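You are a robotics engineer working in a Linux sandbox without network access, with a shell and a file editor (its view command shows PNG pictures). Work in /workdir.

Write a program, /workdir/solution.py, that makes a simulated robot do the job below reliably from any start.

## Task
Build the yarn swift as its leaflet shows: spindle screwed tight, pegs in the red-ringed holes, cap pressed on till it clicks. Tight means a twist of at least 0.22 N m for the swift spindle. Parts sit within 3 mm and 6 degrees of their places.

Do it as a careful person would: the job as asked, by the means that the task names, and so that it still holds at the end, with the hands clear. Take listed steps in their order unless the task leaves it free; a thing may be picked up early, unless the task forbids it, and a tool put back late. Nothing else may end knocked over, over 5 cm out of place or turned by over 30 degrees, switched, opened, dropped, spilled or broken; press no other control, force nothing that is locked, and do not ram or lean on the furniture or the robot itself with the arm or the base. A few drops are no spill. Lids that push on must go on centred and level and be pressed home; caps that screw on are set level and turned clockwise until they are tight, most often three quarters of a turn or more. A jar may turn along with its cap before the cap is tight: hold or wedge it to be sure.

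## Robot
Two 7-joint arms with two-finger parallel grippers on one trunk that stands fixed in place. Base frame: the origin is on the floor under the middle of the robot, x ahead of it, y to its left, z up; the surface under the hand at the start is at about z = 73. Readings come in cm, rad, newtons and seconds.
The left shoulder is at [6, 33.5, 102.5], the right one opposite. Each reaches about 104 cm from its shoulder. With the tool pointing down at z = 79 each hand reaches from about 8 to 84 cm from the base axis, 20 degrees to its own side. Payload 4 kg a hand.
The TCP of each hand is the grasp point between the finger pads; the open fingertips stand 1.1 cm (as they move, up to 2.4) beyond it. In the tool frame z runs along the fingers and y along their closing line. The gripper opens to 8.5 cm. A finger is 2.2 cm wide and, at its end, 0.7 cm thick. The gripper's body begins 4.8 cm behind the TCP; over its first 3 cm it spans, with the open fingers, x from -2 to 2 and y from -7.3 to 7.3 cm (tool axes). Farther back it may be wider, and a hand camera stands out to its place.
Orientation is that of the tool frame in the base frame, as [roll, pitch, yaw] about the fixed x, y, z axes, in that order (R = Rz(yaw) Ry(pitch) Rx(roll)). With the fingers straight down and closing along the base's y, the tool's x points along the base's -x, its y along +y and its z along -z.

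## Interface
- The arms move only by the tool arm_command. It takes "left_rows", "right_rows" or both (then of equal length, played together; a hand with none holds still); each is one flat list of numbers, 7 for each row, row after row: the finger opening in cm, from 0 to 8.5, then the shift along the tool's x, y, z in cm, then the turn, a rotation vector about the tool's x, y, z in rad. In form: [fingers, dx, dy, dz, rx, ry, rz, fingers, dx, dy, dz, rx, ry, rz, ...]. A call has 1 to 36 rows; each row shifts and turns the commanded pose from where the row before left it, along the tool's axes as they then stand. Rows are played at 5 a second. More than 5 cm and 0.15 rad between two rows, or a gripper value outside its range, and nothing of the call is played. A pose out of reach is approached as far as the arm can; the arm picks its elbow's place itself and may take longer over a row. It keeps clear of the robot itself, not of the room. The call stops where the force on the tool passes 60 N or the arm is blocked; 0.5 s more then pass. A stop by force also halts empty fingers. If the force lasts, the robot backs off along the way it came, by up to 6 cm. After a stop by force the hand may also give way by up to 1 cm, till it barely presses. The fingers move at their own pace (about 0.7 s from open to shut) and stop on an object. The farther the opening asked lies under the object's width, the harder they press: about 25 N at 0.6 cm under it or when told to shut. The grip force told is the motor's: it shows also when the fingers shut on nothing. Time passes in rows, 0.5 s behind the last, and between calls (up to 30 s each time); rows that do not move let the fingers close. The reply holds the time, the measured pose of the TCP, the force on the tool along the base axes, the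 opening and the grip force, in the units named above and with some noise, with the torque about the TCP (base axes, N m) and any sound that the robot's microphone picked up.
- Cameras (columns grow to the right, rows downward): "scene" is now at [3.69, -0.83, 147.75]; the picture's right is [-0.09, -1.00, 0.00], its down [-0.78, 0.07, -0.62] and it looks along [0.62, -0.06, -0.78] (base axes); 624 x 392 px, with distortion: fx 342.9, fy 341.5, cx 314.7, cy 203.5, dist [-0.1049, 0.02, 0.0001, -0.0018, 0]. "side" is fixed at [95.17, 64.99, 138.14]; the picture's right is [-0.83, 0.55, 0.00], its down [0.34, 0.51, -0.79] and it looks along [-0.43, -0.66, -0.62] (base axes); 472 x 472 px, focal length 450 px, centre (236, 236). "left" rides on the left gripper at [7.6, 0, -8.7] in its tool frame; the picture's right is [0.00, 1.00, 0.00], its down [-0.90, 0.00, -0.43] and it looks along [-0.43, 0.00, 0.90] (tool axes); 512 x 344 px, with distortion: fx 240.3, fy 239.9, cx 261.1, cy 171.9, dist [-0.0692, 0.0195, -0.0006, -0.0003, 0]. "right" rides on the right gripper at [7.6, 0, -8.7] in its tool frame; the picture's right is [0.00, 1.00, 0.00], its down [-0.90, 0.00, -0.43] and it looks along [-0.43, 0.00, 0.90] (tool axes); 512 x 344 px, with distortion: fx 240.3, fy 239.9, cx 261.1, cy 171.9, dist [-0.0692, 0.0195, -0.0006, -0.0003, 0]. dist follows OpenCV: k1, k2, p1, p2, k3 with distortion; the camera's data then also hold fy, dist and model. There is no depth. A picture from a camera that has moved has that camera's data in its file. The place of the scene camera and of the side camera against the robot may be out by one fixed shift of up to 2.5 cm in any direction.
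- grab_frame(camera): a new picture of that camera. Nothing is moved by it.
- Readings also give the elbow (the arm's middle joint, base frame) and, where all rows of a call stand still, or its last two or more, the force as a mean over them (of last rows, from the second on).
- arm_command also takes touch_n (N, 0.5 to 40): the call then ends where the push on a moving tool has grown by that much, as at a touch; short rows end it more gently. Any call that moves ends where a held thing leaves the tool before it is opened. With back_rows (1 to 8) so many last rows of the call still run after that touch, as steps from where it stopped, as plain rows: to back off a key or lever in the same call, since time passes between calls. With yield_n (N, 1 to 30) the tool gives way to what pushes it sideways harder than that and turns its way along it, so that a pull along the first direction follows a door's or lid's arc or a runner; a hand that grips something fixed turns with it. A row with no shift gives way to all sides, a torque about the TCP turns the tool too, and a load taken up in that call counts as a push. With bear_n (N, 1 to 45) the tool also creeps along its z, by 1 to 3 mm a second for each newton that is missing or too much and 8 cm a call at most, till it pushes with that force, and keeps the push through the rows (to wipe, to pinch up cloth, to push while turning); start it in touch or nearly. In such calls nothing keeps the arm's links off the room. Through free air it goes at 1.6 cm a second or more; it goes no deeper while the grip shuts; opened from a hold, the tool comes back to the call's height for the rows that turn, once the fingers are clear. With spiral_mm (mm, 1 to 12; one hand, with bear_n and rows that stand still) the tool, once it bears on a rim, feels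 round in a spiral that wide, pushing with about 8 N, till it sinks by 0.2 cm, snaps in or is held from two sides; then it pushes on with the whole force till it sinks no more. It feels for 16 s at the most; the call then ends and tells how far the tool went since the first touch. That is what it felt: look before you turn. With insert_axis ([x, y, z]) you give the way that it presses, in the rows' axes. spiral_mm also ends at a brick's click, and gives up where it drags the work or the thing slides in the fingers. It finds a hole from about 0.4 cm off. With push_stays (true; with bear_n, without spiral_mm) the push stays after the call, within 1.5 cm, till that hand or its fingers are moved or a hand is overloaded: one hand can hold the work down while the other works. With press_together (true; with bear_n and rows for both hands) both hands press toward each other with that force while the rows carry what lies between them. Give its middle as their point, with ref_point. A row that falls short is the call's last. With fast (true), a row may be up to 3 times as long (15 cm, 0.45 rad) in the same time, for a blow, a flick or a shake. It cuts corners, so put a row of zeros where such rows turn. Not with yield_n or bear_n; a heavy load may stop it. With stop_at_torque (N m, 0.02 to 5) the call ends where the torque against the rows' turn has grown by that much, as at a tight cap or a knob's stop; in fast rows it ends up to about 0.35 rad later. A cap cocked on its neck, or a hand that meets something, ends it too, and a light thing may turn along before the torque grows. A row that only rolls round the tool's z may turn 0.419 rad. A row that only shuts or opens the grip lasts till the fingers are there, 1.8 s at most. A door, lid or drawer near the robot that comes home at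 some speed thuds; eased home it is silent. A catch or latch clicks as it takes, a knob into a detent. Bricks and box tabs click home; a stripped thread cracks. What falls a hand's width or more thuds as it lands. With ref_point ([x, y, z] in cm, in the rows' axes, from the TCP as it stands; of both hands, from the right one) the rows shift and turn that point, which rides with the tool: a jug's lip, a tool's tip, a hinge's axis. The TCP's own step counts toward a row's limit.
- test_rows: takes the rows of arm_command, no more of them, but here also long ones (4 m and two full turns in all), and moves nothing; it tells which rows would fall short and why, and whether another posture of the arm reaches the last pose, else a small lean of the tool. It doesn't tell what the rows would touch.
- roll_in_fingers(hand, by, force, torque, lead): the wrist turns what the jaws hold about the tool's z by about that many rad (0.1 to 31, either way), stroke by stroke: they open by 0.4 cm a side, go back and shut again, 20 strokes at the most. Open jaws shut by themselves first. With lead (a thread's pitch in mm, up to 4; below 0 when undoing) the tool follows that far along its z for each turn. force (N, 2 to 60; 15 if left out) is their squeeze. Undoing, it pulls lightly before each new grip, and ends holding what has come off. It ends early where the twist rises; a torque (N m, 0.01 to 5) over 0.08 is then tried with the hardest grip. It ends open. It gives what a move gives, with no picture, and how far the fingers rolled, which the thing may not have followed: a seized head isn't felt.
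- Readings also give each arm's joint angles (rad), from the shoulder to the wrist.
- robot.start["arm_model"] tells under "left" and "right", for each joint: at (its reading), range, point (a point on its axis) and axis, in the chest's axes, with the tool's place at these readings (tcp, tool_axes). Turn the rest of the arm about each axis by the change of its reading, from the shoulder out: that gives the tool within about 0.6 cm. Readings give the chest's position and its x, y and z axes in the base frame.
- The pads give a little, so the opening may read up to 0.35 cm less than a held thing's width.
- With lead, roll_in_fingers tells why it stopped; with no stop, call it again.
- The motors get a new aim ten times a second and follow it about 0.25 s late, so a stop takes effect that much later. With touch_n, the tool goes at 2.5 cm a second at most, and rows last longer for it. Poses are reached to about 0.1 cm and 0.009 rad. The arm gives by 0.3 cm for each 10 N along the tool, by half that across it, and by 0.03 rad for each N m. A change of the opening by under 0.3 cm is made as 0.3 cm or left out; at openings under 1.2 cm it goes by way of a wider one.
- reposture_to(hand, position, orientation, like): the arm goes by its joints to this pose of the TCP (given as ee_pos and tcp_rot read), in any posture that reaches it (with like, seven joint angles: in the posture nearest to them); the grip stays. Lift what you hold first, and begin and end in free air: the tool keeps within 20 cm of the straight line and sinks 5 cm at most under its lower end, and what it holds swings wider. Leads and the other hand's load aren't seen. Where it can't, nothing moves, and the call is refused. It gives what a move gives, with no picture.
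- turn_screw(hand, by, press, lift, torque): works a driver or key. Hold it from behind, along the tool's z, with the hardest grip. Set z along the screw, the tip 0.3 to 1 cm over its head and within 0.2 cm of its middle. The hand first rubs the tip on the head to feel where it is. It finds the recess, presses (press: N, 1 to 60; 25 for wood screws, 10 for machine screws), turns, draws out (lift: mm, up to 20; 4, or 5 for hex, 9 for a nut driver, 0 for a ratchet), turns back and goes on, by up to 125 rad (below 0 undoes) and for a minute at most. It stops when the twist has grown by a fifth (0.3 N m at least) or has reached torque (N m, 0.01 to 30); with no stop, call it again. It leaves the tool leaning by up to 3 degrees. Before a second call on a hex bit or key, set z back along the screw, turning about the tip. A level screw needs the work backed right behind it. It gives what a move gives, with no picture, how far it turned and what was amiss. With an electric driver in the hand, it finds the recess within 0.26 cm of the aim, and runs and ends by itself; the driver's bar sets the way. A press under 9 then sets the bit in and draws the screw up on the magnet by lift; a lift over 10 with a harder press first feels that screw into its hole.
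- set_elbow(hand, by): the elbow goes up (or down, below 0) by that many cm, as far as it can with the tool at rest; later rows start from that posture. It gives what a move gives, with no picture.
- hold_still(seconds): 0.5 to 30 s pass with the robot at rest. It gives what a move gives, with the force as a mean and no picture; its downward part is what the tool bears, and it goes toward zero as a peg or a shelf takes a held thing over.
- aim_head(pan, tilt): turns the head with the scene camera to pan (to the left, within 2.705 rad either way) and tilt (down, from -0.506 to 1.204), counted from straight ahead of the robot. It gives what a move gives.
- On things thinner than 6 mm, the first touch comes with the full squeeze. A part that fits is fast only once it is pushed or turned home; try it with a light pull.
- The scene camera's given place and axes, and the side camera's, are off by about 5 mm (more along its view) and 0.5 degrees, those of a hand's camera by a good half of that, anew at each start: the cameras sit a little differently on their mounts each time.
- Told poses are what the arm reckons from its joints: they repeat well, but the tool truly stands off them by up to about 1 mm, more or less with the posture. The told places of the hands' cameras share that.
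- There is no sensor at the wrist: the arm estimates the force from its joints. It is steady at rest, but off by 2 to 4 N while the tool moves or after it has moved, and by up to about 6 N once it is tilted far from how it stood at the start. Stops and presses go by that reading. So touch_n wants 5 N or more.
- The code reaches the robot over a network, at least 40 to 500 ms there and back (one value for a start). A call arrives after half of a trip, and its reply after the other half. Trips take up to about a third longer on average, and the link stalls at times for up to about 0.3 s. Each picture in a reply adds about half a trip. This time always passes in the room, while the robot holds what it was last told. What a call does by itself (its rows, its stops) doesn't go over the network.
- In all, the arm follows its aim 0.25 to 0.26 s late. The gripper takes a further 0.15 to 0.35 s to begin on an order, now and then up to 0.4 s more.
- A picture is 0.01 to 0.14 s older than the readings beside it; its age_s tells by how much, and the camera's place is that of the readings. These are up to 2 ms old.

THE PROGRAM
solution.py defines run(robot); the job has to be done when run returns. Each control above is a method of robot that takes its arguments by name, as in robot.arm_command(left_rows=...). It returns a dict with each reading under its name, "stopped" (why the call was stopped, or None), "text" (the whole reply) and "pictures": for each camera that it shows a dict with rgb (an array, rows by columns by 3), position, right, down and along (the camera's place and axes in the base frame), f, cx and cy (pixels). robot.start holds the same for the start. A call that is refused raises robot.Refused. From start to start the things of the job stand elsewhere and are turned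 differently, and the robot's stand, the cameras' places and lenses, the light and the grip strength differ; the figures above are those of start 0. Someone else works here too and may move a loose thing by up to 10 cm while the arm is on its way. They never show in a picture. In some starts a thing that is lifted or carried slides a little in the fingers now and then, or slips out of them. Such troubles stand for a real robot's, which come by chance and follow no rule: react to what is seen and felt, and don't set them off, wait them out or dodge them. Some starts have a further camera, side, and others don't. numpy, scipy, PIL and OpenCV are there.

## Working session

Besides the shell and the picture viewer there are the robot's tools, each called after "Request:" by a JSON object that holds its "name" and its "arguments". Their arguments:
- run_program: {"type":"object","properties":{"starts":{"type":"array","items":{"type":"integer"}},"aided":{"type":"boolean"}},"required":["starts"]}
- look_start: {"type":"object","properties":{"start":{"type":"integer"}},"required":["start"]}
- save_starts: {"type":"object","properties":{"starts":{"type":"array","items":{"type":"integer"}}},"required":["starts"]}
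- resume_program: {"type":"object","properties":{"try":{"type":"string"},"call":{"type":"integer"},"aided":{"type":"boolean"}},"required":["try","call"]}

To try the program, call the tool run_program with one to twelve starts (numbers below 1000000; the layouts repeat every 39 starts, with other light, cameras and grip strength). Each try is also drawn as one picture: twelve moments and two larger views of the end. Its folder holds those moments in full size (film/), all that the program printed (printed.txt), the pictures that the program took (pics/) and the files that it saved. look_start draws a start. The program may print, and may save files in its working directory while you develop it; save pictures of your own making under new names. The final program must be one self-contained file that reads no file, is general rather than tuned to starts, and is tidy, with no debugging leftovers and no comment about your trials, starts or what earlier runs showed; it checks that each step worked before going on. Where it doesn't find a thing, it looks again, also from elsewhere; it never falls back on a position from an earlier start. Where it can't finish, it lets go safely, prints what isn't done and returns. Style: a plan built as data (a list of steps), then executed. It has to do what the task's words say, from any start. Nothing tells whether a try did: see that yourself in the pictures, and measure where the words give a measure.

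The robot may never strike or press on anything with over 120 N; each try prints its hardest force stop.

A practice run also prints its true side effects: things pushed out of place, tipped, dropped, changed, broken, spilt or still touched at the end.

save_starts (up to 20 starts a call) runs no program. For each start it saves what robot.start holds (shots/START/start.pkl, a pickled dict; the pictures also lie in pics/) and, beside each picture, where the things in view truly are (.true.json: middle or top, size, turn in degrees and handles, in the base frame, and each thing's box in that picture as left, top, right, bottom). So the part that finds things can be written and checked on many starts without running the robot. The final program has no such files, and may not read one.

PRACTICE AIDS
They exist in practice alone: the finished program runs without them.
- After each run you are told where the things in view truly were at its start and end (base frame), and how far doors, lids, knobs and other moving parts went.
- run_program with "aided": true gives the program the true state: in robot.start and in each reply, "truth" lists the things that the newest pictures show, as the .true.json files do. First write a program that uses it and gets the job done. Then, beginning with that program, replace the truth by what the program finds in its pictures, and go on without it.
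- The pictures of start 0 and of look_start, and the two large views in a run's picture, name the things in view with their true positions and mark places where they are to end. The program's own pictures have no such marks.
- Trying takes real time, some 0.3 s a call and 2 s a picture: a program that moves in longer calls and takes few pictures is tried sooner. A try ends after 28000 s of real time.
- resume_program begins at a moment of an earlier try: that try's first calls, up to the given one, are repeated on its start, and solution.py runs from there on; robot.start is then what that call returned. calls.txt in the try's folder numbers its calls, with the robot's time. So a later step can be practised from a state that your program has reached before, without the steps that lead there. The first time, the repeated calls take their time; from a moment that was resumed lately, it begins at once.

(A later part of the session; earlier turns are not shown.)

```bash
cd /workdir; cat src/h_job.py src/i_plan.py; cat dev/z_dev.py
```

```text
# ---------------------------------------------------------------- the steps

TWIST, PUSHES = 0.3, (28, 40)
# Parts that are held right over their seat, on the base's axis, and so bear being pressed on a rim.
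FELT_IN = ("spindle", "washer", "cap")
# What a hand sweeps as it rolls about its fingers, in the tool's frame.
ROLLING_HAND = Shape([rod((4.5, 2.4), (7.5, -4), (7.5, -8)), rod((10.3, -7.5), (10.3, -16)),
                      rod((4.7, -16), (4.7, -35))])


class Job(Cell):
    """The steps of the plan. Each one checks its outcome, and raises a Setback if it failed."""

    def ways(self, name, start, goals, entry=0.0):
        """How to take a part to each goal, rather not with a hand or from a side that has failed."""
        failed = {arm: [pick.tool for pick in self.failed_picks if pick[:2] == (name, arm)] for arm in self.arms}
        return transfers(kind_of(name), start, goals, failed, self.relief(name), entry)

    def free_poses(self, name, part, site, any_way_up=False):
        """Poses on the board in which a part is out of the way, at the nearest few spots."""
        board, relief = self.things["board"], Relief(self.all_but(name), self.floor - 1)
        rests = [lying(part.kind, 0, 0, 0, 0)] if part.kind in BODIES else []
        if any_way_up or part.kind not in ("peg", "spindle"):
            rests.append(shift(-Z * part.shape.low[2]))
        poses = np.empty((0, 4, 4))
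        for step, margin in ((3.0, 2.2), (1.5, 1.2)):
            spots = board_poses(board, step, np.arange(0, 180 if name in BARS else 360, 10 * step))
            for rest in rests:
                points = carry_each(spots, footprint(part.at(rest)) * [1, 1, 0])
                fit = on_board(board, points, -1.0 if name in BARS else 3.0).all(1)
                fit &= relief.clear(points + Z * (margin / 2 + 0.1), margin)
                if site is not None:
                    fit &= room_left(site, name, points) > margin - 1.2
                poses = np.vstack([poses, spots[fit] @ rest])
            if len(poses):
                break
        middles = carry_each(poses, ((part.shape.low + part.shape.high) / 2)[None])[:, 0]
        far = length(middles - middle_of(part)) + np.maximum(middles[:, 0] - 62, 0)
        return poses[np.argsort(far)[:48]]

    def set_aside(self, name, site):
        """Lays a part out of the way, so that it can be fitted from there with one grip."""
        if "dark arm" in self.built:
            self.uncover(name)
        seat = self.seat(name) if self.built else site @ on_site(name)
        goals = self.free_poses(name, self.things[name], site)
        if not len(goals):
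            raise Setback(f"there is no room to lay the {name} down")
        there, onward = (self.ways(name, start, goals) for start in (self.things[name].pose, seat))
        costs = [first.cost + min(second.cost, 40) for first, second in zip(there, onward)]
        if not np.isfinite(min(costs)):
            raise Setback(f"no hand can take the {name} as it lies")
        way = there[np.argmin(costs)]
        self.pick(name, way)
        self.set_down(way.arm, way.goal)

    def can_swing(self, angle):
        """Whether the swift's arms pass all else as they turn by that angle."""
        relief = self.relief(*self.built)
        points = np.vstack([self.things[name].skin() for name in ROTOR if name in self.built])
        return all(relief.clear(carry(self.about_hub(part * angle), points), 0.8) for part in np.linspace(0.1, 1, 20))

    def swing(self, angle):
        """Turns the swift's arms on the spindle by that angle, with the open fingers as a fork."""
        rotor, reach, opening = self.things["dark arm"].pose, 8.5, WIDTHS["dark arm"] + PLAY[1]
        forks = np.array([turn(Z * end * DEG) @ shift([reach, 0, 0.4]) @ turn(Y * tilt * DEG) @ DOWN
                          @ turn(Z * roll) @ shift(-Z * fingertip(opening)) for tilt in (0, -15) for roll in (0, np.pi)
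                          for end in range(0, 360, 90 if "pale arm" in self.built else 180)])
        whole = angle + np.copysign(PLAY[1] / 2 / (reach + 1.1), angle)
        plans = []
        for arm in self.arms:
            costs, wrists = hand_costs(arm, rotor @ forks, self.relief(*ROTOR[:2]), opening, HOVER)
            ends, last = hand_costs(arm, self.about_hub(whole) @ rotor @ forks, self.relief(*self.built), opening, HOVER)
            costs += ends + 0.1 * np.abs(wrists - arm.joints[6]) + np.abs(last - wrists)
            plans.append((costs.min(), arm, forks[costs.argmin()]))
        cost, arm, fork = min(plans, key=lambda plan: plan[0])
        if not (np.isfinite(cost) and self.can_swing(angle)):
            raise Setback("the swift's arms cannot be turned")
        self.close_in(arm, "dark arm", fork, opening)
        arc = [self.about_hub(part) @ arm.aim for part in np.linspace(0, whole, int(abs(whole) / 0.03) + 3)]
        turned_through = play({arm: arc + arc[-1:]}, touch_n=10)
        self.move_built("dark arm", self.about_hub(angle) if turned_through else arm.pose @ inverse(arc[0]))
        arm.go(raised(arm.aim, HOVER), step=1.2)
        if not self.locate("dark arm", [arm.look()]):
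            raise Setback("the swift's arms are not where they were turned to")

    def uncover(self, name):
        """Swings the swift's arms aside, if they keep the hands from a part."""
        def cost(angle):
            self.move_built("dark arm", self.about_hub(angle))
            way = self.ways(name, self.things[name].pose, [raised(self.things[name].pose, 20)])[0]
            self.move_built("dark arm", self.about_hub(-angle))
            return way.cost + 5 * abs(angle)

        if np.isinf(cost(0)):
            costs = {angle: cost(angle) for angle in np.array([20, -20, 35, -35, 50, -50]) * DEG if self.can_swing(angle)}
            if np.isinf(min(costs.values(), default=np.inf)):
                raise Setback(f"no hand can take the {name} as it lies")
            self.swing(min(costs, key=costs.get))

    def square(self, _):
        """Turns the swift's arms to where the leaflet shows them against the base, if they have left it."""
        for tries_left in (2, 1, 0):
            off = wrap(yaw_of(self.seat("dark arm")) - yaw_of(self.things["dark arm"].pose), np.pi)
            if abs(off) < 3.5 * DEG:
                return
            if tries_left:
                self.swing(off)
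        raise Setback("the swift's arms do not stay where they are turned to")

    def turn_over(self, name):
        """Passes a bar that lies upside down to the other hand, which lays it down the right way up."""
        in_air = [flat(50, 0, self.floor + 15, yaw) for yaw in np.arange(0, 180, 30) * DEG]
        way = min(self.ways(name, self.things[name].pose, in_air), key=lambda way: way.cost)
        if way.arm is None:
            raise Setback(f"no hand can take the {name} as it lies")
        self.pick(name, way)
        giver, taker = way.arm, way.arm.other
        meeting = handover(giver, self.relief())
        if meeting is None:
            raise Setback(f"the hands cannot pass the {name} between them")
        give, take, held = meeting
        self.travel(giver, give)
        taker.opening = WIDTHS[name] + PLAY[0]
        self.travel(taker, giver.pose @ take @ shift(-Z * APART))
        taker.go(giver.pose @ take, step=0.6, touch_n=10)
        taker.fingers(WIDTHS[name] - SQUEEZE)
        taken = taker.grips(WIDTHS[name]) and length(place_of(taker.pose - giver.pose @ take)) < 0.6
        leaving = giver if taken else taker
        leaving.fingers(WIDTHS[name] + PLAY[0])
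        if taken:
            giver.held, taker.held, taker.held_name, taker.destination = None, part_at(name, held), name, None
        leaving.go(leaving.aim @ shift(-Z * APART), step=1.2)
        self.park(leaving)
        if not (taken and self.put_down(taker)):
            raise Setback(f"the {name} could not be turned over")

    def in_the_way(self, site):
        loose = [name for name in PARTS[1:] if name in self.things and name not in self.built]
        return [name for name in loose if room_left(site, name, footprint(self.things[name])) < -0.7]

    def make_room(self, site):
        for name in self.in_the_way(site):
            self.set_aside(name, site)

    def set_out(self, name):
        """Puts the foot where there is room for the whole swift, unless it lies there already."""
        missing = [part for part in PARTS if part not in self.things]
        if missing:
            self.search(missing)
        if is_overturned(self.things[name]):
            self.turn_over(name)
        foot = self.things[name].pose
        sites = np.vstack([foot[None], board_poses(self.things["board"], 1.5, np.arange(0, 180, 15))])
        trouble = np.full(len(sites), 1.5)
        trouble[0] = np.inf if is_askew(self.things[name]) or abs(foot[2, 3] - self.floor) > 0.3 else 0
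        for site in sites[np.argsort(site_costs(sites, self.things) + trouble)[:40]]:
            if all(len(self.free_poses(part, self.things[part], site)) for part in self.in_the_way(site)):
                self.make_room(site)
                break
        costs = site_costs(sites, self.things) + trouble
        if costs.argmin() > 0:
            best = np.argsort(costs)[:6]
            ways = self.ways(name, foot, sites[best])
            way = ways[np.argmin(costs[best] + [0.3 * way.cost for way in ways])]
            if way.arm is None:
                raise Setback(f"no hand can take the {name} as it lies")
            self.pick(name, way)
            self.set_down(way.arm, way.goal)
            if not self.locate(name, [way.arm.look()]):
                raise Setback(f"the {name} is not where it was put")
        self.built = [name]

    def fetch(self, name):
        """Takes a part with a grip that can fit it, laying it down anew first if it must."""
        site, entry = self.things["foot"].pose, JOINTS[name].entry
        self.make_room(site)
        if is_overturned(self.things[name]):
            self.turn_over(name)
        for turns_left in (3, 2, 1, 0):
            way = self.ways(name, self.things[name].pose, [self.seat(name)], entry)[0]
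            if way.cost < LAST_RESORT or not turns_left:
                break
            self.set_aside(name, site)
            if "dark arm" in self.built:
                self.square(name)
        if way.arm is None:
            raise Setback(f"no grip serves to fit the {name}")
        self.pick(name, way)
        way.arm.destination = inverse(self.seat(name)) @ way.goal
        return way.arm

    def yields(self, arm, name):
        """Whether the arm of the swift has given way under a peg, as it does when the peg misses the hole."""
        mark, hole = JOINTS[name].marks[0], place_of(self.seat(name))
        motion, share, _ = refit([self.things[mark]], [arm.look()], self.all_but(mark),
                                 (0.15, 0.15, 0.3, 0.02, 0.02, 0.01), (16, 4, 3, 2))
        return share < 0.35 or length(carry(motion, hole) - hole) > 0.6

    def comes_along(self, name, views, rise):
        """Whether what a part goes on has risen with it, as it does when the part has caught after all."""
        mark = JOINTS[name].marks[0]
        thing, spread = self.things[mark], (0.3, 0.3, 0.1, 0.03, 0.03, 0.03)
        low, high = (refit([thing.at(raised(thing.pose, by))], views, self.all_but(mark), spread, (8, 4, 3, 2))[1]
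                     for by in (0, rise))
        return high > low + 0.15

    def lower(self, arm, lookers, unsure):
        """Lines the held part up by the cameras and lowers it. If it does not go in, lifts it again."""
        name, joint = arm.held_name, JOINTS[arm.held_name]
        for rounds in range(4):
            views = [hand.look() for hand in lookers]
            seat = self.measure(arm, views, unsure and not rounds)
            if self.line_up(arm, views[0].tool, seat, joint.entry + 0.35) < 0.12 and rounds:
                break

        def height():
            return (arm.pose @ arm.held.pose)[2, 3] - seat[2, 3]

        def sinks(push):
            arm.go(raised(arm.aim, joint.release - height() - 0.2), step=0.15, touch_n=push)
            return height() < joint.release + (0.4 if name in BARS else 0.5)

        is_in = sinks(6) or sinks(12 if name in FELT_IN else 7)
        if unsure and name in FELT_IN and not is_in:
            play({arm: [arm.aim] * 2}, bear_n=8, spiral_mm=4, insert_axis=(-arm.aim[2, :3]).tolist())
            is_in = sinks(6)
        if is_in and not (name in PEGS and self.yields(arm, name)):
            return True
        lowest = arm.pose
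        arm.go(raised(arm.aim, joint.entry + 0.8 - height()), step=0.4)
        if name in FELT_IN and self.comes_along(name, [arm.look()], arm.pose[2, 3] - lowest[2, 3]):
            arm.go(lowest, step=0.15)
            return True
        return False

    def fit(self, name):
        """Brings a part over its seat, has the other hand watch, lowers the part and lets it go."""
        if name in self.built:
            return
        arm, joint = self.holder_of(name) or self.fetch(name), JOINTS[name]
        self.travel(arm, raised(self.seat(name) @ arm.destination @ inverse(arm.held.pose), joint.entry + 1.4))
        mouth = place_of(self.seat(name)) + Z * (joint.entry + arm.held.shape.low[2] + 0.4)
        watched = self.watch(arm.other, mouth) or self.watch(arm.other, mouth, (20, 42, 64), (30, 38, 46))
        lookers = [arm, arm.other] if watched else [arm]
        for hand in self.arms:
            hand.heard_click = False
        if not any(self.lower(arm, lookers, unsure) for unsure in (False, True, True)):
            raise Setback(f"the {name} did not go in")
        self.let_go(arm)
        self.confirm(name, [arm.look(), arm.other.look()], joint.rest)

    def holds(self, arm, sweeping):
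        """Grips on the ends of the base that keep clear of a rolling hand, with their costs."""
        tools = np.array([self.things[name].pose @ turn(Z * end) @ shift([8.3, 0, 0.25 + 1.1 * np.sin(tilt)])
                          @ turn(Y * tilt) @ DOWN @ turn(Z * roll) @ shift(-Z * fingertip(WIDTHS[name]))
                          for name in BASE[:2] for end in (0, np.pi) for roll in (0, np.pi)
                          for tilt in np.arange(25, 61, 5) * DEG])
        costs, _ = hand_costs(arm, tools, self.relief(*BASE[:2]), WIDTHS["foot"] + PLAY[1], HOVER)
        points = hand_points(arm, WIDTHS["foot"])
        gaps = np.array([sweeping.distance(carry(tool, points)).min() for tool in tools])
        costs += np.where(gaps < 1.5, np.inf, 4 - gaps) - 0.15 * arm.sign * tools[:, 1, 3]
        return tools, costs

    def tighten(self, name):
        """Screws the spindle down with one hand while the other keeps the base from turning."""
        knob = raised(self.seat(name), 1.3 + fingertip(WIDTHS[name]))
        turning = np.array([pose @ DOWN for pose in likenesses(name, knob)])
        plans = []
        for arm in self.arms:
            costs, wrists = hand_costs(arm, turning, self.relief(name), WIDTHS[name] + PLAY[0], HOVER)
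< truncated 39 characters >s)
            holds, hold_costs = self.holds(arm.other, Thing("palm", ROLLING_HAND, turning[0]))
            plans.append((costs.min() + hold_costs.min(), arm, turning[costs.argmin()], holds[hold_costs.argmin()]))
        cost, arm, tool, hold = min(plans, key=lambda plan: plan[0])
        if not np.isfinite(cost):
            raise Setback("the hands cannot both get at the base")
        helper, foot = arm.other, self.things["foot"]
        tool, hold = inverse(foot.pose) @ tool, inverse(foot.pose) @ hold
        self.close_in(helper, "foot", hold, WIDTHS["foot"] + PLAY[1])
        helper.fingers(WIDTHS["foot"] - SQUEEZE)
        if not helper.grips(WIDTHS["foot"]):
            raise Setback("the fingers did not close on the base")
        self.close_in(arm, "foot", tool, WIDTHS[name] + PLAY[0])
        for _ in range(5):
            arm.call("roll_in_fingers", by=31.0, force=20, torque=TWIST, lead=10 * THREAD_PITCH)
            if arm.stopped:
                break
        tight = "torque asked" in (arm.stopped or "")
        arm.fingers(WIDTHS[name] + PLAY[1])
        helper.fingers(WIDTHS["foot"] + PLAY[1])
        arm.go(raised(arm.aim, HOVER + 1), step=1.5)
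        helper.go(raised(helper.aim, HOVER), step=1.5)
        if self.confirm(name, [arm.look(), helper.look()]) > 0.25 or not tight:
            raise Setback(f"the {name} is not tight yet")

    def press(self, name):
        """Pushes the cap home with shut fingertips, till it clicks."""
        if any(arm.heard_click for arm in self.arms):
            return
        tops = likenesses(name, raised(self.seat(name), CAP_HEIGHT))
        tools = np.vstack([tops @ turn(Y * tilt * DEG) @ DOWN @ shift(-Z * fingertip(0)) for tilt in (0, -12, 12)])
        plans = []
        for arm in self.arms:
            costs, wrists = hand_costs(arm, tools, self.relief(name), 0, HOVER)
            costs += 0.15 * np.abs(wrists - arm.joints[6]) + 0.05 * length(place_of(arm.pose - tops[0]))
            plans.append((costs.min(), arm, tools[costs.argmin()]))
        cost, arm, tool = min(plans, key=lambda plan: plan[0])
        if not np.isfinite(cost):
            raise Setback(f"no hand can get at the {name}")
        self.travel(arm, raised(tool, 3.0))
        arm.fingers(0)
        arm.go(raised(tool, 0.6), step=0.6)
        for push in PUSHES:
            arm.go(raised(tool, -2.0), step=0.1, touch_n=push)
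            arm.go(raised(tool, 0.6), step=0.6)
            if arm.heard_click:
                break
        arm.go(raised(tool, HOVER), step=1.2)
        arm.fingers(FULL_OPENING)
        self.confirm(name, [arm.look(), arm.other.look()])
        if not arm.heard_click:
            raise Setback(f"the {name} did not click")

    def inspect(self, _):
        """Looks at the whole swift from both sides, to see that nothing has come out of it."""
        hub = place_of(self.seat("cap"))
        views = [arm.look() for arm in self.arms if self.watch(arm, hub, (25, 38), (36, 42))]
        if not (views and self.locate("foot", views) and self.locate("dark arm", views)):
            raise Setback("the swift is not where it was")
        for name in (*PEGS, "cap"):
            spread = (0.1,) * 3 + (0.01,) * 3
            _, share, amount = refit([self.things[name]], views, self.all_but(name), spread, (4, 3, 2))
            if share < 0.25 and amount > 5 * share:
                self.built.remove(name)
                del self.things[name]
                raise Setback(f"the {name} does not show in its seat")

    def stand_clear(self, _):
        for arm in self.arms:
            self.park(arm)

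    def put_down(self, arm, any_way_up=False):
        """Leaves the held part on a free spot of the board. Tells whether there was one for it, as it is held."""
        part = arm.held.at(arm.pose @ arm.held.pose)
        goals = self.free_poses(arm.held_name, part, self.things["foot"].pose if self.built else None, any_way_up)
        goals = np.array([likenesses(part.kind, goal) for goal in goals]).reshape(-1, 4, 4)
        costs, _ = hand_costs(arm, goals @ inverse(arm.held.pose), self.relief(), WIDTHS[part.kind] + PLAY[1], 2.0)
        if np.isfinite(costs).any():
            self.set_down(arm, goals[costs.argmin()])
        return arm.held is None

    def give_up(self, arm):
        """Empties the hand, if need be right below where it is, and takes it away."""
        if arm.has_lost_load():
            arm.held = None
        with suppress(Setback):
            if arm.held:
                self.put_down(arm, True)
        if arm.held:
            arm.go(raised(arm.aim, self.floor - arm.aim[2, 3]), step=0.4, touch_n=6)
            self.let_go(arm)
        self.park(arm)

    def look_round(self, _):
        self.survey()

    def recover(self, name, doubt_all):
        """After a setback: frees the hands, and looks again for the swift and for the parts that are in doubt."""
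        places = []
        self.failed_picks.append(self.last_pick)
        for arm in self.arms:
            if arm.has_lost_load():
                places.append(np.r_[place_of(arm.pose @ arm.held.pose)[:2], self.floor])
                arm.held = None
            if arm.held is None and arm.width < FULL_OPENING - 1:
                arm.fingers(arm.width + 1.5)
            if arm.pose[2, 3] < self.floor + 22:
                arm.go(raised(arm.aim, 5.0), step=1.2)
        if "board" in self.things:
            sought = [part for part in ("foot", "dark arm") if part in self.built]
            sought += [part for part in PARTS if part not in self.built and not self.holder_of(part)
                       and (doubt_all or part in (name, self.last_pick.name) or part not in self.things)]
            self.search(sought, places)
        if self.built == ["foot"] and np.isinf(site_costs(self.things["foot"].pose[None], self.things)[0]):
            self.built = []
        for arm in self.arms:
            if arm.held and not self.put_down(arm) and arm.destination is None:
                raise Setback(f"there is no room to lay the {arm.held_name} down")


# ---------------------------------------------------------------- the plan

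Step = namedtuple("Step", "action part")
PLAN = [
    Step("look_round", "parts"),
    Step("set_out", "foot"),
    Step("fit", "cross bar"),
    Step("fit", "spindle"),
    Step("tighten", "spindle"),
    Step("fit", "washer"),
    Step("fit", "dark arm"),
    Step("fit", "pale arm"),
    *(Step("fit", peg) for peg in PEGS),
    Step("fit", "cap"),
    Step("press", "cap"),
    Step("inspect", "swift"),
    Step("square", "arms"),
    Step("stand_clear", "hands"),
]
ATTEMPTS = 14


def in_words(step):
    return f"{step.part} ({step.action.replace('_', ' ')})"


def carry_out(job, steps, refusal, done=()):
    """Works through the steps, looking again after each setback. Returns those that are left."""
    setbacks, shaken = Counter(), False
    while True:
        done = [step for step in done if step.part in job.built or step.part not in PARTS]
        left = [step for step in steps if step not in done]
        if not left or setbacks[left[0]] == ATTEMPTS:
            return left
        step = left[0]
        try:
            if shaken:
                job.recover(step.part, doubt_all=setbacks[step] % 3 == 0)
                shaken = False
            else:
                getattr(job, step.action)(step.part)
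                done.append(step)
        except (Setback, refusal) as trouble:
            print(f"{in_words(step)}: {trouble}")
            setbacks[step] += 1
            shaken = True


def run(robot):
    job = Job(robot)
    left = carry_out(job, PLAN, robot.Refused)
    if left:
        print("Not done:", ", ".join(map(in_words, left)))
        for arm in job.arms:
            with suppress(Setback, robot.Refused):
                job.give_up(arm)


# ================================================================ development hooks
import pickle, time as _time, base64, zlib
np.set_printoptions(suppress=True, linewidth=200, precision=3)
LOG = open('log.txt', 'w')
COUNT = [0, 0]
def note(*a):
    print(*a, file=LOG, flush=True)
def six(P):
    return np.r_[P[:3, 3], rotation_vector(P)]
class Spy:
    def __init__(s, robot):
        s._r = robot; s.start = robot.start; s.Refused = robot.Refused; s.truth = {}; s.t = 0; s.pics = []
    def __getattr__(s, name):
        f = getattr(s._r, name)
        def call(**k):
            r = f(**k); COUNT[0] += 1
            if name == 'grab_frame':
                p = r['pictures'][k['camera']]; s.pics.append(dict(p, call=COUNT[0], cam=k['camera']))
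                note(f'  #{COUNT[0]} look {k["camera"]} pic{len(s.pics)-1}')
                return r
            s.t = r.get('time', s.t); s.last = r
            sides = [h for h in ('left', 'right') if h + '_rows' in k or k.get('hand') == h] or ['left', 'right']
            o = {a: b for a, b in k.items() if not a.endswith('_rows') and a not in ('like', 'orientation', 'hand')}
            n = max([len(b) // 7 for a, b in k.items() if a.endswith('_rows')] + [0])
            for h in sides:
                if h + '_ee_pos' not in r: note(r['text']); break
                note(f'  #{COUNT[0]} t{s.t:.1f} {name[:7]} {h[0]} n{n} {o or ""} p{r[h+"_ee_pos"]} w{r[h+"_width"]} F{r[h+"_wrist_force"]} M{r[h+"_moment"]}',
                     f'q{np.round(r[h+"_joint angles"],1).tolist()}' if n > 8 or name == 'reposture_to' else '', r['stopped'] or '')
            extra = [l for l in r['text'].split('\n') if not l.startswith(('left_', 'right_', 'time', 'chest', 'head'))]
            if extra and (o or 'heard' in r['text']): note('     >', ' | '.join(extra)[:400])
            return r
        return call
def overlay(view, things, blockers, scale=3, pad=20):
    im = cv2.resize(np.clip(view.image[:, :, ::-1], 0, 255).astype(np.uint8), None, fx=scale, fy=scale, interpolation=cv2.INTER_CUBIC)
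    allp = [np.zeros((0, 2))]
    for t, bl in zip(things, blockers):
        _, px, nr, w = visible_edges(view, t, bl); allp.append(px)
        for p, ww in zip(px, w):
            cv2.circle(im, tuple(int(v) for v in np.round(((p + 0.5) * scale - 0.5) * 16)), 14, (255, 255, 0) if ww > 0.35 else (255, 0, 255), -1, cv2.LINE_AA, 4)
    allp = np.vstack(allp)
    if len(allp):
        lo = np.maximum((allp.min(0) - pad) * scale, 0).astype(int); hi = ((allp.max(0) + pad) * scale).astype(int)
        im = im[lo[1]:hi[1], lo[0]:hi[0]]
    return im
_adjust = adjust
DRAW = [None]
def adjust(sights, spreads, reaches):
    values, scores = _adjust(sights, spreads, reaches)
    if DRAW[0]:
        COUNT[1] += 1
        note(f'     fit{COUNT[1]} {DRAW[0]}', *values.round(3), ' '.join(f'{s.thing.kind[:4]}:{a:.0f}/{b:.0f}' for s, (a, b) in zip(sights, scores)))
        for k, v in enumerate(dict.fromkeys(s.view for s in sights)):
            ss = [s for s in sights if s.view is v]
            cv2.imwrite(f'fit{COUNT[1]:03d}_{k}.jpg', overlay(v, [moved(s, values) for s in ss], [s.blockers for s in ss]))
    return values, scores
def trace(cls, name, draw=False):
    if not hasattr(cls, name): return
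    f = getattr(cls, name)
    def g(self, *a, **k):
        d = ' '.join(x if isinstance(x, str) else x.side if isinstance(x, Arm) else getattr(x, 'part', '') if isinstance(x, tuple) and hasattr(x, 'part') else f'[{x.arm.side} cost {x.cost:.1f} open {x.opening:.1f}]' if isinstance(x, Transfer) else '' for x in a)
        note(f'{name} {d}'); old = DRAW[0]; DRAW[0] = name if draw else None
        try: return f(self, *a, **k)
        except Setback as e:
            note(f'  SETBACK in {name}: {e}'); raise
        finally: DRAW[0] = old
    setattr(cls, name, g)
for _n in ('survey', 'pick', 'let_go', 'park', 'watch', 'travel', 'line_up', 'search', 'set_down', 'set_aside', 'recover', 'fit', 'tighten', 'set_out', 'find_again', 'find_loose', 'lower', 'press', 'inspect', 'put_down', 'give_up', 'turn_over', 'swing', 'uncover'):
    trace(Job, _n)
for _n in ('locate', 'compare', 'yields', 'turns_out_reversed'):
    trace(Job, _n, True)
_find_anyhow = find_anyhow
def find_anyhow(kind, *a):
    f = _find_anyhow(kind, *a)
    note('     anyhow', kind, f and f'{middle_of(f.thing).round(1)} yaw {yaw_of(f.thing.pose)/DEG:.0f} z {f.thing.pose[:3,2].round(2)} over {is_overturned(f.thing)} share {f.share:.2f} merit {f.merit:.0f}')
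    return f
def state(cell, number):
    return dict(things={n: (t.kind, t.pose) for n, t in cell.things.items()}, over=[n for n, t in cell.things.items() if is_overturned(t)], built=list(cell.built), floor=cell.floor, number=number,
                arms=[dict(mount=a.mount, aim=a.aim, opening=a.opening, held=a.held and (a.held.kind, a.held.pose), held_name=a.held_name, destination=a.destination) for a in cell.arms],
                model=cell.arms[0].robot.start['arm_model'], call=COUNT[0])
SEEN = {}
def save(cell, tag, number):
    note(f'=== {tag} at call {COUNT[0]}')
    for n, t in cell.things.items():
        if n != 'leaflet' and (n not in SEEN or not np.allclose(SEEN[n], t.pose)):
            note(f'      {n:10s}', t.pose[:3, 3].round(2), t.pose[:3, 2].round(2) if t.pose[2, 2] < .999 else '', round(yaw_of(t.pose) / DEG, 1)); SEEN[n] = t.pose
    pickle.dump(state(cell, number), open(f'state_{COUNT[0]}.pkl', 'wb'))
def begin(robot):
    spy = Spy(robot)
    S = pickle.loads(zlib.decompress(base64.b64decode(RESUME))) if RESUME else None
    if S:
        spy.start = dict(robot.start, arm_model=S['model']); COUNT[0] = S['call']
        spy.start.setdefault('chest position', [0, 0, 102.47]); spy.start.setdefault('chest axes', np.eye(3))
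    cell = Job(spy)
    if S:
        cell.things = {n: Thing(k, (OVERTURNED if n in S.get('over', ()) else SHAPES)[k], p) for n, (k, p) in S['things'].items()}; cell.built = S['built']; cell.floor = S['floor']
        for a, d in zip(cell.arms, S['arms']):
            a.mount, a.aim, a.opening, a.held_name, a.destination = d['mount'], d['aim'], d['opening'], d['held_name'], d['destination']
            a.held = d['held'] and Thing(d['held'][0], SHAPES[d['held'][0]], d['held'][1])
    return spy, cell, S['number'] if S else 0
def finish(spy):
    pickle.dump(spy.pics, open('pics.pkl', 'wb'))
STOP = RECOVER = None
def run(robot):
    spy, job, first = begin(robot)
    for action in {s.action for s in PLAN}:
        def wrapped(part, action=action, f=getattr(job, action)):
            f(part); save(job, f'{action} {part}', PLAN.index(Step(action, part)) + 1)
        setattr(job, action, wrapped)
    try:
        if RECOVER: job.recover(PLAN[first].part, False)
        left = carry_out(job, PLAN[:STOP], robot.Refused, PLAN[:first])
        if left:
            print('Not done', left[0]); save(job, 'gave up', PLAN.index(left[0]))
            for arm in job.arms:
                with suppress(Setback, robot.Refused): job.give_up(arm)
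    finally:
        finish(spy); print('sim time', spy.t, 'calls', COUNT[0])
```

```bash
cd /workdir; free -m; cat /sys/fs/cgroup/memory.max /sys/fs/cgroup/memory.peak /sys/fs/cgroup/memory.events 2>/dev/null; dmesg 2>/dev/null | tail; df -h /workdir /tmp; for r in runs/027_*; do echo $r $(stat -c '%y' $r/log.txt | cut -c12-19) $(stat -c '%y' $r/calls.txt | cut -c12-19) $(du -sm $r | cut -f1)MB $(tail -1 $r/printed.txt); done; ps aux --sort=-rss | head
```

```text
               total        used        free      shared  buff/cache   available
Mem:            3984         389        3335          13         498        3595
Swap:              0           0           0
Filesystem      Size  Used Avail Use% Mounted on
/dev/vda        252G  8.8G   73G  11% /
/dev/vda        252G  8.8G   73G  11% /
runs/027_start50 08:39:22 00:00:00 120MB sim time 1074.5 calls 343
runs/027_start51 08:34:10 00:00:00 94MB sim time 906.6 calls 326
runs/027_start52 08:30:51 00:00:00 84MB sim time 766.6 calls 295
runs/027_start53 08:34:48 00:00:00 83MB sim time 879.9 calls 302
runs/027_start54 08:35:54 00:00:00 95MB sim time 894.5 calls 306
runs/027_start55 08:29:41 00:00:00 85MB sim time 729.6 calls 278
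runs/027_start56 08:31:45 00:00:00 88MB sim time 784.4 calls 284
runs/027_start57 07:55:29 00:00:00 8MB
runs/027_start58 08:31:28 00:00:00 84MB sim time 742.2 calls 282
runs/027_start59 08:30:56 00:00:00 86MB sim time 738.7 calls 260
runs/027_start60 08:32:19 00:00:00 89MB sim time 811.4 calls 275
runs/027_start61 08:26:57 00:00:00 35MB cap (fit): the cap is not where it was
USER       PID %CPU %MEM    VSZ   RSS TTY      STAT START   TIME COMMAND
root         1  0.4  0.3  67388 14584 ?        S<Ll Dec25   3:45 /process_api --firecracker-init --addr 0.0.0.0:2024 --max-ws-buffer-size 32768 --block-local-connections --log-vsock-port 5002 --control-vsock-port 5001 --listen-vsock-port 2024 --tcp-readiness-only --auth-required
agent    25926  0.0  0.1   7112  4224 ?        R    08:41   0:00 ps aux --sort=-rss
agent      445  0.0  0.0   6008  3500 ?        Ss   Dec25   0:00 bash /dev/fd/3
agent    25798  0.0  0.0   6008  3236 ?        S    08:41   0:00 bash /dev/fd/3
agent    25927  0.0  0.0   7696  3168 ?        S    08:41   0:00 head
agent    25799  4.8  0.0   5748  3004 ?        S    08:41   0:00 bash /dev/fd/3
root         2  0.0  0.0      0     0 ?        S    Dec25   0:00 [kthreadd]
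```

```bash
cd /workdir; grep -n "cap " runs/027_start61/log.txt | head; grep -n "SETBACK\|anyhow\|^recover\|^search\|===" runs/027_start50/log.txt | head -80; python3 - <<'EOF'
import sys; sys.path.insert(0,'dev')
from mont import mont
import cv2,glob
fs=sorted(glob.glob('runs/027_start61/pics/*'))
print(fs[-8:])
EOF
cat dev/mont.py dev/show.py
```

```text
34:      cap        [ 78.64 -32.51  75.09] [-0.74 -0.67  0.  ] -134.0
577:pick cap [right cost 4.4 open 4.8]
581:locate cap 
583:  SETBACK in pick: the cap is not where it was
584:  SETBACK in fit: the cap is not where it was
597:find_again cap 
598:locate cap 
600:     anyhow cap [ 77.7 -33.4  75.1] yaw 92 z [-0.  1.  0.] over False share 0.65 merit 24
24:=== look_round parts at call 15
65:=== set_out foot at call 27
114:=== fit cross bar at call 51
125:  SETBACK in pick: the spindle is not where it was
126:  SETBACK in set_aside: the spindle is not where it was
127:  SETBACK in fit: the spindle is not where it was
128:recover spindle
132:search  
142:     anyhow spindle [76.1 30.5 75.8] yaw -95 z [ 0.07  1.   -0.  ] over False share 0.63 merit 31
191:=== fit spindle at call 83
227:=== tighten spindle at call 101
270:=== fit washer at call 121
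318:=== fit dark arm at call 141
366:=== fit pale arm at call 160
413:=== fit peg 1 at call 179
467:=== fit peg 2 at call 203
519:=== fit peg 3 at call 225
538:  SETBACK in pick: the peg 4 is not where it was
539:  SETBACK in set_aside: the peg 4 is not where it was
540:  SETBACK in fit: the peg 4 is not where it was
541:recover peg 4
545:search  
554:     anyhow peg [ 68.9 -43.4  75.4] yaw -113 z [-0.27  0.89 -0.36] over False share 0.57 merit 21
563:     anyhow peg None
576:     anyhow peg None
583:     anyhow peg None
595:     anyhow peg None
603:     anyhow peg None
611:     anyhow peg None
619:     anyhow peg None
627:     anyhow peg None
635:     anyhow peg None
636:  SETBACK in search: the peg 4 does not show anywhere
637:  SETBACK in recover: the peg 4 does not show anywhere
638:recover peg 4
639:search  
648:     anyhow peg [ 69.6 -45.6  78.8] yaw 0 z [-0. -0.  1.] over False share 0.80 merit 23
679:  SETBACK in travel: the right hand did not get there (stopped in row 11 (right hand): the held thing left the tool; the commanded pose is now the measured one)
680:  SETBACK in fit: the right hand did not get there (stopped in row 11 (right hand): the held thing left the tool; the commanded pose is now the measured one)
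681:recover peg 4
684:search  
695:  SETBACK in compare: the pale arm is not where it was
696:     anyhow peg [ 58.5 -20.4  74.7] yaw 21 z [-0.92 -0.38 -0.  ] over False share 0.74 merit 45
763:=== fit peg 4 at call 307
817:=== fit cap at call 326
843:=== press cap at call 335
869:=== inspect swift at call 341
881:=== square arms at call 341
886:=== stand_clear hands at call 343
['runs/027_start61/pics/282_left.json', 'runs/027_start61/pics/282_left.png', 'runs/027_start61/pics/285_right.json', 'runs/027_start61/pics/285_right.png', 'runs/027_start61/pics/290_right.json', 'runs/027_start61/pics/290_right.png', 'runs/027_start61/pics/292_left.json', 'runs/027_start61/pics/292_left.png']
import sys, cv2, numpy as np, os
def mont(files, out, cols=3, scale=1.0):
    ims=[]
    for f in files:
        im=cv2.imread(f) if isinstance(f,str) else f
        im=cv2.resize(im,None,fx=scale,fy=scale,interpolation=cv2.INTER_CUBIC if scale>1 else cv2.INTER_AREA)
        if isinstance(f,str): cv2.putText(im,os.path.basename(f)[:-4],(4,14),0,0.5,(255,0,255),1)
        ims.append(im)
    h=max(i.shape[0] for i in ims); w=max(i.shape[1] for i in ims)
    rows=(len(ims)+cols-1)//cols
    M=np.zeros((rows*h,cols*w,3),np.uint8)
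    for k,i in enumerate(ims): M[k//cols*h:k//cols*h+i.shape[0],k%cols*w:k%cols*w+i.shape[1]]=i
    cv2.imwrite(out,M)
if __name__=='__main__':
    mont(sys.argv[4:],sys.argv[1],int(sys.argv[2]),float(sys.argv[3]))
exec(open('/workdir/dev/lib.py').read())
ims=[]
for spec in sys.argv[1:]:
    run,*calls=spec.split(':'); P=pics(run)
    for c in calls:
        p=[p for p in P if p['call']>=int(c)][0]
        im=p['rgb'][:,:,::-1].copy(); cv2.putText(im,f'{run} #{p["call"]}',(2,14),0,0.5,(255,0,255)); ims.append(im)
while len(ims)%3: ims.append(ims[0]*0)
cv2.imwrite('/tmp/m.png',np.vstack([np.hstack(ims[i:i+3]) for i in range(0,len(ims),3)]))
```

```bash
cd /workdir; sed -n '24,40p;519,700p' runs/027_start50/log.txt | cut -c1-230 | grep -v "^     >\|^travel\|^watch\|^find_again"; sed -n '26,36p' runs/027_start61/log.txt
```

```text
=== look_round parts at call 15
      board      [ 77.9  -11.66  73.79]  0.0
      dark arm   [54.58 10.33 73.79]  90.1
      pale arm   [ 54.63 -33.71  73.79]  90.1
      foot       [ 75.11 -17.18  73.79]  114.9
      cross bar  [71.78 14.88 73.79]  16.9
      peg 1      [ 69.63 -36.75  75.39]  4.6
      peg 2      [ 77.66 -36.69  75.39]  -3.8
      peg 3      [ 77.67 -45.77  75.39]  2.9
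      peg 4      [ 69.27 -45.01  74.69] [ 0.29 -0.96  0.  ] -71.9
      washer     [64.57 23.39 74.59]  0.5
      spindle    [73.9  29.68 75.84] [1.   0.01 0.  ] 14.4
      cap        [ 75.73 -41.69  73.79]  -5.4
set_out foot
pick foot [right cost 0.6 open 5.6]
  #16 t72.0 arm_com r n24  p[73.67, -14.17, 81.31] w5.64 F[0.9, -0.4, -2.1] M[0.05, 0.12, -0.11] q[0.3, 1.2, 0.3, 0.6, -0.3, 1.4, -1.3] 
=== fit peg 3 at call 225
      foot       [68.44  3.88 73.79]  -179.8
      cross bar  [68.44  3.88 73.79]  -89.8
      spindle    [68.44  3.88 75.79]  -179.8
      washer     [68.44  3.88 79.19]  -179.8
      dark arm   [68.44  3.88 79.59]  -134.9
      pale arm   [68.44  3.88 79.59]  -44.9
      peg 1      [58.56 -6.04 81.19]  -134.9
      peg 2      [78.32 13.8  81.19]  -134.9
      peg 3      [78.36 -6.   81.19]  -134.9
fit peg 4
set_aside peg 4 
uncover peg 4
pick peg 4 [right cost 1.1 open 4.0]
  #226 t683.1 arm_com r n19  p[71.15, -51.3, 81.5] w4.0 F[0.9, -0.6, -0.8] M[0.11, 0.2, -0.15] q[-0.3, 1.1, -0.1, 0.8, 0.1, 1.3, -1.1] 
  #227 look right pic75
locate peg 4 
     fit54 locate [ 0.232 -0.325 -0.    -0.    -0.    -0.017] peg:13/82
  SETBACK in pick: the peg 4 is not where it was
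  SETBACK in set_aside: the peg 4 is not where it was
  SETBACK in fit: the peg 4 is not where it was
recover peg 4
  #228 t685.2 arm_com l n6  p[76.31, 2.11, 96.49] w8.48 F[-2.4, 3.0, -2.0] M[-0.32, -0.5, 0.01]  
  #229 t686.5 arm_com r n1  p[71.15, -51.31, 81.52] w5.52 F[0.7, -0.6, -0.9] M[0.1, 0.18, -0.15]  
  #230 t688.3 arm_com r n6  p[71.12, -51.32, 86.51] w5.52 F[-0.2, -0.6, -1.4] M[0.09, 0.02, -0.06]  
search  
  #231 t691.4 arm_com r n6  p[71.12, -51.32, 86.48] w8.52 F[-0.2, -0.6, -1.5] M[0.09, 0.02, -0.07]  
  #232 look right pic76
locate peg 4 
     fit55 locate [ 0.085  0.921  0.     0.     0.    -0.047] peg:17/89
     anyhow peg [ 68.9 -43.4  75.4] yaw -113 z [-0.27  0.89 -0.36] over False share 0.57 merit 21
  #233 t701.2 arm_com l n25  p[57.05, -32.73, 84.59] w8.48 F[-1.0, 3.3, -1.5] M[-0.38, -0.49, -0.22] q[1.0, 1.0, 0.2, 1.2, 0.0, 0.2, -0.2] 
  #234 look left pic77
locate peg 4 
     fit56 locate [ 0.315 -0.078  0.411  0.004  0.008 -0.019] peg:64/116 peg:13/102
     anyhow peg None
  #235 t711.1 arm_com l n17  p[58.24, -6.24, 93.85] w8.48 F[-0.8, 1.6, -1.6] M[0.06, -0.38, -0.1] q[1.2, 1.1, 0.9, 0.8, -0.3, 1.4, -1.4] 
  #236 look left pic78
locate foot 
     fit57 locate [-0.005  0.072  0.024  0.     0.     0.003] [-0.001  0.007  0.    -0.     0.     0.009] foot:0/0 cros:0/0 spin:0/0 wash:0/0 foot:0/0 cros:0/0 spin:0/0 wash:0/0 foot:71/80 cros:71/78 spin:20/33 wash:0/0
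locate dark arm 
     fit58 locate [-0.024 -0.03   0.061 -0.    -0.    -0.003] [ 0.009 -0.02  -0.     0.    -0.     0.004] dark:0/0 pale:0/0 peg:0/0 peg:0/0 peg:0/0 dark:0/0 pale:0/0 peg:0/0 peg:0/0 peg:0/0 dark:212/249 pale:426/480 peg:27/52 peg:
locate peg 4 
     fit59 locate [ 0.315 -0.078  0.411  0.004  0.008 -0.019] peg:64/116 peg:13/102 peg:0/0
     anyhow peg None
  #237 t717.8 arm_com r n28  p[72.94, -12.16, 89.03] w8.52 F[-1.1, 1.1, -2.6] M[0.3, -0.06, -0.32] q[-0.1, 1.4, -1.2, 0.2, 0.4, 1.7, 1.6] 
  #238 look right pic79
locate peg 4 
     fit60 locate [ 0.315 -0.078  0.411  0.004  0.008 -0.019] peg:64/116 peg:13/102 peg:0/0 peg:0/0
     anyhow peg None
park left
  #239 t731.0 arm_com l n19  p[42.82, 45.97, 99.67] w8.48 F[-1.1, -0.9, -0.3] M[0.31, -0.3, 0.05] q[-0.6, 0.3, -0.3, 1.7, 0.1, 1.2, 1.3] 
park right
  #240 t735.8 arm_com r n16  p[43.12, -46.18, 99.76] w8.52 F[1.3, 0.1, -1.9] M[-0.03, 0.3, -0.09] q[-1.1, 0.5, -1.2, 1.7, 0.5, 1.3, 0.9] 
  #241 t739.9 arm_com l n15  p[65.9, 10.34, 100.76] w8.48 F[-1.9, 1.4, -1.4] M[-0.15, -0.45, 0.02] q[0.2, 0.9, -0.4, 0.6, 0.3, 1.7, 1.3] 
  #241 t739.9 arm_com r n15  p[65.88, -33.75, 100.77] w8.52 F[0.3, 0.0, -0.8] M[-0.03, 0.15, -0.12] q[-0.4, 0.9, -1.1, 0.9, 0.8, 1.7, 1.4] 
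  #242 look left pic80
  #243 look right pic81
locate peg 4 
     fit61 locate [ 0.267 -0.068  0.34   0.001  0.009 -0.004] peg:65/116 peg:13/102 peg:0/0 peg:0/0 peg:0/0 peg:22/98
     anyhow peg None
  #244 t755.4 arm_com l n16  p[59.89, 10.39, 98.83] w8.48 F[-1.6, 1.6, -1.2] M[-0.11, -0.43, -0.01] q[0.3, 0.6, -0.1, 1.3, 0.1, 1.1, -0.2] 
  #244 t755.4 arm_com r n16  p[59.96, -33.65, 98.81] w8.52 F[0.8, -1.0, -1.7] M[0.18, -0.1, 0.0] q[-0.5, 0.6, -0.9, 1.4, 0.5, 1.1, -0.1] 
  #245 look left pic82
  #246 look right pic83
locate peg 4 
     fit62 locate [ 0.244 -0.064  0.32   0.     0.007  0.   ] peg:66/117 peg:13/103 peg:0/0 peg:0/0 peg:0/0 peg:22/98 peg:0/0 peg:21/95
     anyhow peg None
  #247 t773.0 arm_com l n14  p[61.85, 10.34, 90.74] w8.48 F[-1.1, 0.7, 0.1] M[-0.04, -0.22, 0.1] q[0.2, 0.8, -0.4, 1.1, 0.3, 1.3, 0.8] 
  #247 t773.0 arm_com r n14  p[61.9, -33.61, 90.72] w8.52 F[0.1, -0.1, -1.5] M[-0.07, 0.09, -0.04] q[-0.5, 0.9, -1.0, 1.3, 0.8, 1.4, 0.9] 
  #248 look left pic84
  #249 look right pic85
locate peg 4 
     fit63 locate [ 0.237 -0.062  0.322 -0.002  0.007  0.002] peg:66/117 peg:14/103 peg:0/0 peg:0/0 peg:0/0 peg:22/98 peg:0/0 peg:21/95 peg:0/0 peg:11/63
     anyhow peg None
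  #250 t792.1 arm_com l n14  p[57.92, 30.29, 101.83] w8.48 F[-0.6, -0.6, -0.9] M[0.25, -0.26, 0.06] q[-0.0, 0.5, -0.2, 1.2, 0.1, 1.4, 0.1] 
  #250 t792.1 arm_com r n14  p[57.87, -53.71, 101.8] w8.52 F[0.3, -0.1, -2.1] M[-0.03, 0.24, -0.16] q[-0.7, 0.8, -0.8, 1.1, 0.5, 1.5, 0.2] 
  #251 look left pic86
  #252 look right pic87
locate peg 4 
     fit64 locate [ 0.195 -0.054  0.379 -0.008 -0.006  0.001] peg:64/118 peg:15/105 peg:0/0 peg:0/0 peg:0/0 peg:23/105 peg:0/0 peg:19/94 peg:0/0 peg:11/63 peg:0/0 peg:22/112
     anyhow peg None
  #253 t814.6 arm_com l n24  p[57.89, 28.38, 101.76] w8.48 F[0.4, 1.2, -0.8] M[-0.09, -0.11, -0.03] q[-0.3, 0.5, -0.7, 1.4, 0.5, 1.2, 2.3] 
  #253 t814.6 arm_com r n24  p[57.88, -51.61, 101.83] w8.52 F[0.0, -0.2, 0.0] M[0.04, 0.1, -0.13] q[-1.0, 0.9, -1.4, 1.3, 1.0, 1.5, 2.5] 
  #254 look left pic88
  #255 look right pic89
locate peg 4 
     fit65 locate [ 0.278 -0.062  0.479 -0.006 -0.008 -0.007] peg:63/118 peg:13/102 peg:0/0 peg:0/0 peg:0/0 peg:21/100 peg:0/0 peg:18/96 peg:0/0 peg:11/62 peg:0/0 peg:24/115 peg:0/0 peg:12/93
     anyhow peg None
  #256 t838.1 arm_com l n17  p[47.89, 10.28, 101.76] w8.48 F[-1.1, 1.5, -0.3] M[-0.11, -0.28, 0.02] q[0.2, 0.5, -0.4, 1.4, 0.2, 1.3, 0.6] 
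  #256 t838.1 arm_com r n17  p[47.89, -33.73, 101.78] w8.52 F[-0.1, -1.5, -1.0] M[0.41, -0.09, -0.22] q[-0.7, 0.5, -1.1, 1.6, 0.5, 1.4, 0.8] 
  #257 look left pic90
  #258 look right pic91
locate peg 4 
     fit66 locate [-0.127  0.14   0.382 -0.084 -0.151 -0.016] peg:55/124 peg:12/94 peg:0/0 peg:0/0 peg:0/0 peg:29/102 peg:0/0 peg:24/104 peg:0/0 peg:13/70 peg:0/0 peg:20/109 peg:0/0 peg:10/101 peg:0/0 peg:17/98
     anyhow peg None
  SETBACK in search: the peg 4 does not show anywhere
  SETBACK in recover: the peg 4 does not show anywhere
recover peg 4
search  
  #259 t860.9 arm_com r n14  p[60.12, -46.62, 93.08] w8.52 F[0.6, 0.5, -1.8] M[-0.04, -0.08, -0.16] q[-0.7, 0.6, -0.7, 1.6, 0.4, 0.8, -0.1] 
  #260 look right pic92
locate peg 4 
     fit67 locate [-0.023 -0.263 -0.081  0.073 -0.153 -0.003] peg:28/101
     anyhow peg [ 69.6 -45.6  78.8] yaw 0 z [-0. -0.  1.] over False share 0.80 merit 23
  #261 t868.8 arm_com l n16  p[65.27, -29.61, 86.88] w8.48 F[-3.7, 3.2, -0.8] M[-0.24, -0.63, 0.27] q[0.5, 1.2, -0.6, 0.8, 0.1, 0.6, 0.7] 
  #262 look left pic93
  #263 t873.8 arm_com l n16  p[62.57, -1.88, 95.41] w8.48 F[0.9, 2.2, -1.6] M[-0.23, -0.14, -0.04] q[0.6, 0.9, -0.3, 0.7, 0.6, 1.5, 1.5] 
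  #264 look left pic94
locate foot 
     fit68 locate [ 0.021  0.018  0.023 -0.     0.    -0.002] [ 0.     0.004  0.    -0.    -0.     0.013] foot:0/0 cros:0/0 spin:0/0 wash:0/0 foot:0/0 cros:0/0 spin:0/0 wash:0/0 foot:61/73 cros:52/62 spin:33/51 wash:0/0
locate dark arm 
     fit69 locate [-0.009  0.012  0.035 -0.     0.     0.   ] [ 0.001 -0.007  0.     0.     0.     0.003] dark:0/0 pale:0/0 peg:0/0 peg:0/0 peg:0/0 dark:0/0 pale:0/0 peg:0/0 peg:0/0 peg:0/0 dark:250/318 pale:418/478 peg:35/66 peg:
fit peg 4
pick peg 4 [right cost 4.2 open 4.0]
  #265 t880.2 arm_com r n8  p[68.99, -45.83, 87.83] w4.0 F[1.0, -0.9, -0.1] M[0.1, 0.08, -0.25]  
  #266 look right pic95
locate peg 4 
     fit70 locate [-0.076 -0.048  0.     0.    -0.     0.001] peg:24/32
  #267 t882.0 arm_com r n2  p[69.08, -45.8, 86.78] w4.0 F[1.3, -0.2, -0.4] M[-0.05, 0.16, -0.14]  
  #268 t884.9 arm_com r n10 {'touch_n': 8} p[68.97, -45.8, 82.85] w4.0 F[1.6, -1.3, -0.2] M[0.12, 0.19, -0.15] q[-0.8, 0.9, -0.7, 1.7, 0.6, 0.3, 0.2] 
  #269 t887.7 arm_com r n1  p[68.98, -45.81, 82.89] w1.76 F[1.6, -1.3, -0.2] M[0.09, 0.18, -0.17]  
  #270 t889.6 arm_com r n5  p[69.08, -45.79, 85.88] w1.76 F[1.0, -0.6, -0.3] M[0.01, 0.23, -0.14]  
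park left
  #271 t894.2 arm_com l n17  p[43.09, 46.05, 100.02] w8.48 F[-1.3, 1.5, -0.6] M[-0.19, -0.34, 0.03] q[-0.5, 0.3, -0.2, 1.7, 0.0, 1.2, 1.3] 
  #272 t897.2 arm_com r n19  p[62.68, -11.78, 91.81] w0.88 F[0.2, 0.0, 0.1] M[0.07, -0.04, -0.24] q[-0.3, 0.7, -0.8, 1.7, 0.6, 0.4, -0.0] stopped in row 11 (right hand): the held thing left the tool; the commanded pose is now the 
  SETBACK in travel: the right hand did not get there (stopped in row 11 (right hand): the held thing left the tool; the commanded pose is now the measured one)
  SETBACK in fit: the right hand did not get there (stopped in row 11 (right hand): the held thing left the tool; the commanded pose is now the measured one)
recover peg 4
  #273 t898.7 arm_com r n1  p[62.66, -11.77, 91.79] w2.36 F[0.0, 0.0, 0.1] M[0.07, -0.07, -0.25]  
  #274 t900.8 arm_com r n6  p[62.7, -11.77, 96.81] w2.36 F[0.5, 1.0, -1.9] M[0.06, -0.18, -0.37]  
search  
  #275 t905.0 arm_com r n10  p[60.79, -14.12, 92.51] w8.48 F[0.0, -1.4, -1.5] M[0.15, 0.05, -0.09] q[0.1, 0.9, -0.7, 1.1, 0.5, 1.4, 0.1] 
  #276 look right pic96
locate dark arm 
     fit71 locate [-0.043 -0.084 -0.031  0.    -0.    -0.   ] [0. 0. 0. 0. 0. 0.] dark:161/184 pale:0/0 peg:58/93 peg:0/0 peg:0/0
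compare peg 4    
     fit72 compare [0. 0. 0. 0. 0. 0.] [0. 0. 0. 0. 0. 0.] [0. 0. 0. 0. 0. 0.] peg:0/0 pale:0/0
  SETBACK in compare: the pale arm is not where it was
     anyhow peg [ 58.5 -20.4  74.7] yaw 21 z [-0.92 -0.38 -0.  ] over False share 0.74 merit 45
locate cap 
     fit73 locate [ 0.002  0.04  -0.    -0.    -0.     0.061] cap:63/68
      foot       [69.49  4.   73.79]  64.3
      cross bar  [69.6  34.09 73.79]  116.0
      peg 1      [ 63.59 -17.31  75.39]  1.4
      peg 2      [ 63.47 -26.3   75.39]  4.3
      peg 3      [ 71.62 -17.39  75.39]  -5.0
      peg 4      [ 71.52 -26.42  75.39]  4.9
      washer     [59.24 42.81 74.59]  1.1
      spindle    [83.16 34.71 75.84] [-0.88 -0.48  0.  ] -149.5
      cap        [ 78.64 -32.51  75.09] [-0.74 -0.67  0.  ] -134.0
set_out foot
pick foot [left cost 0.3 open 5.6]
```

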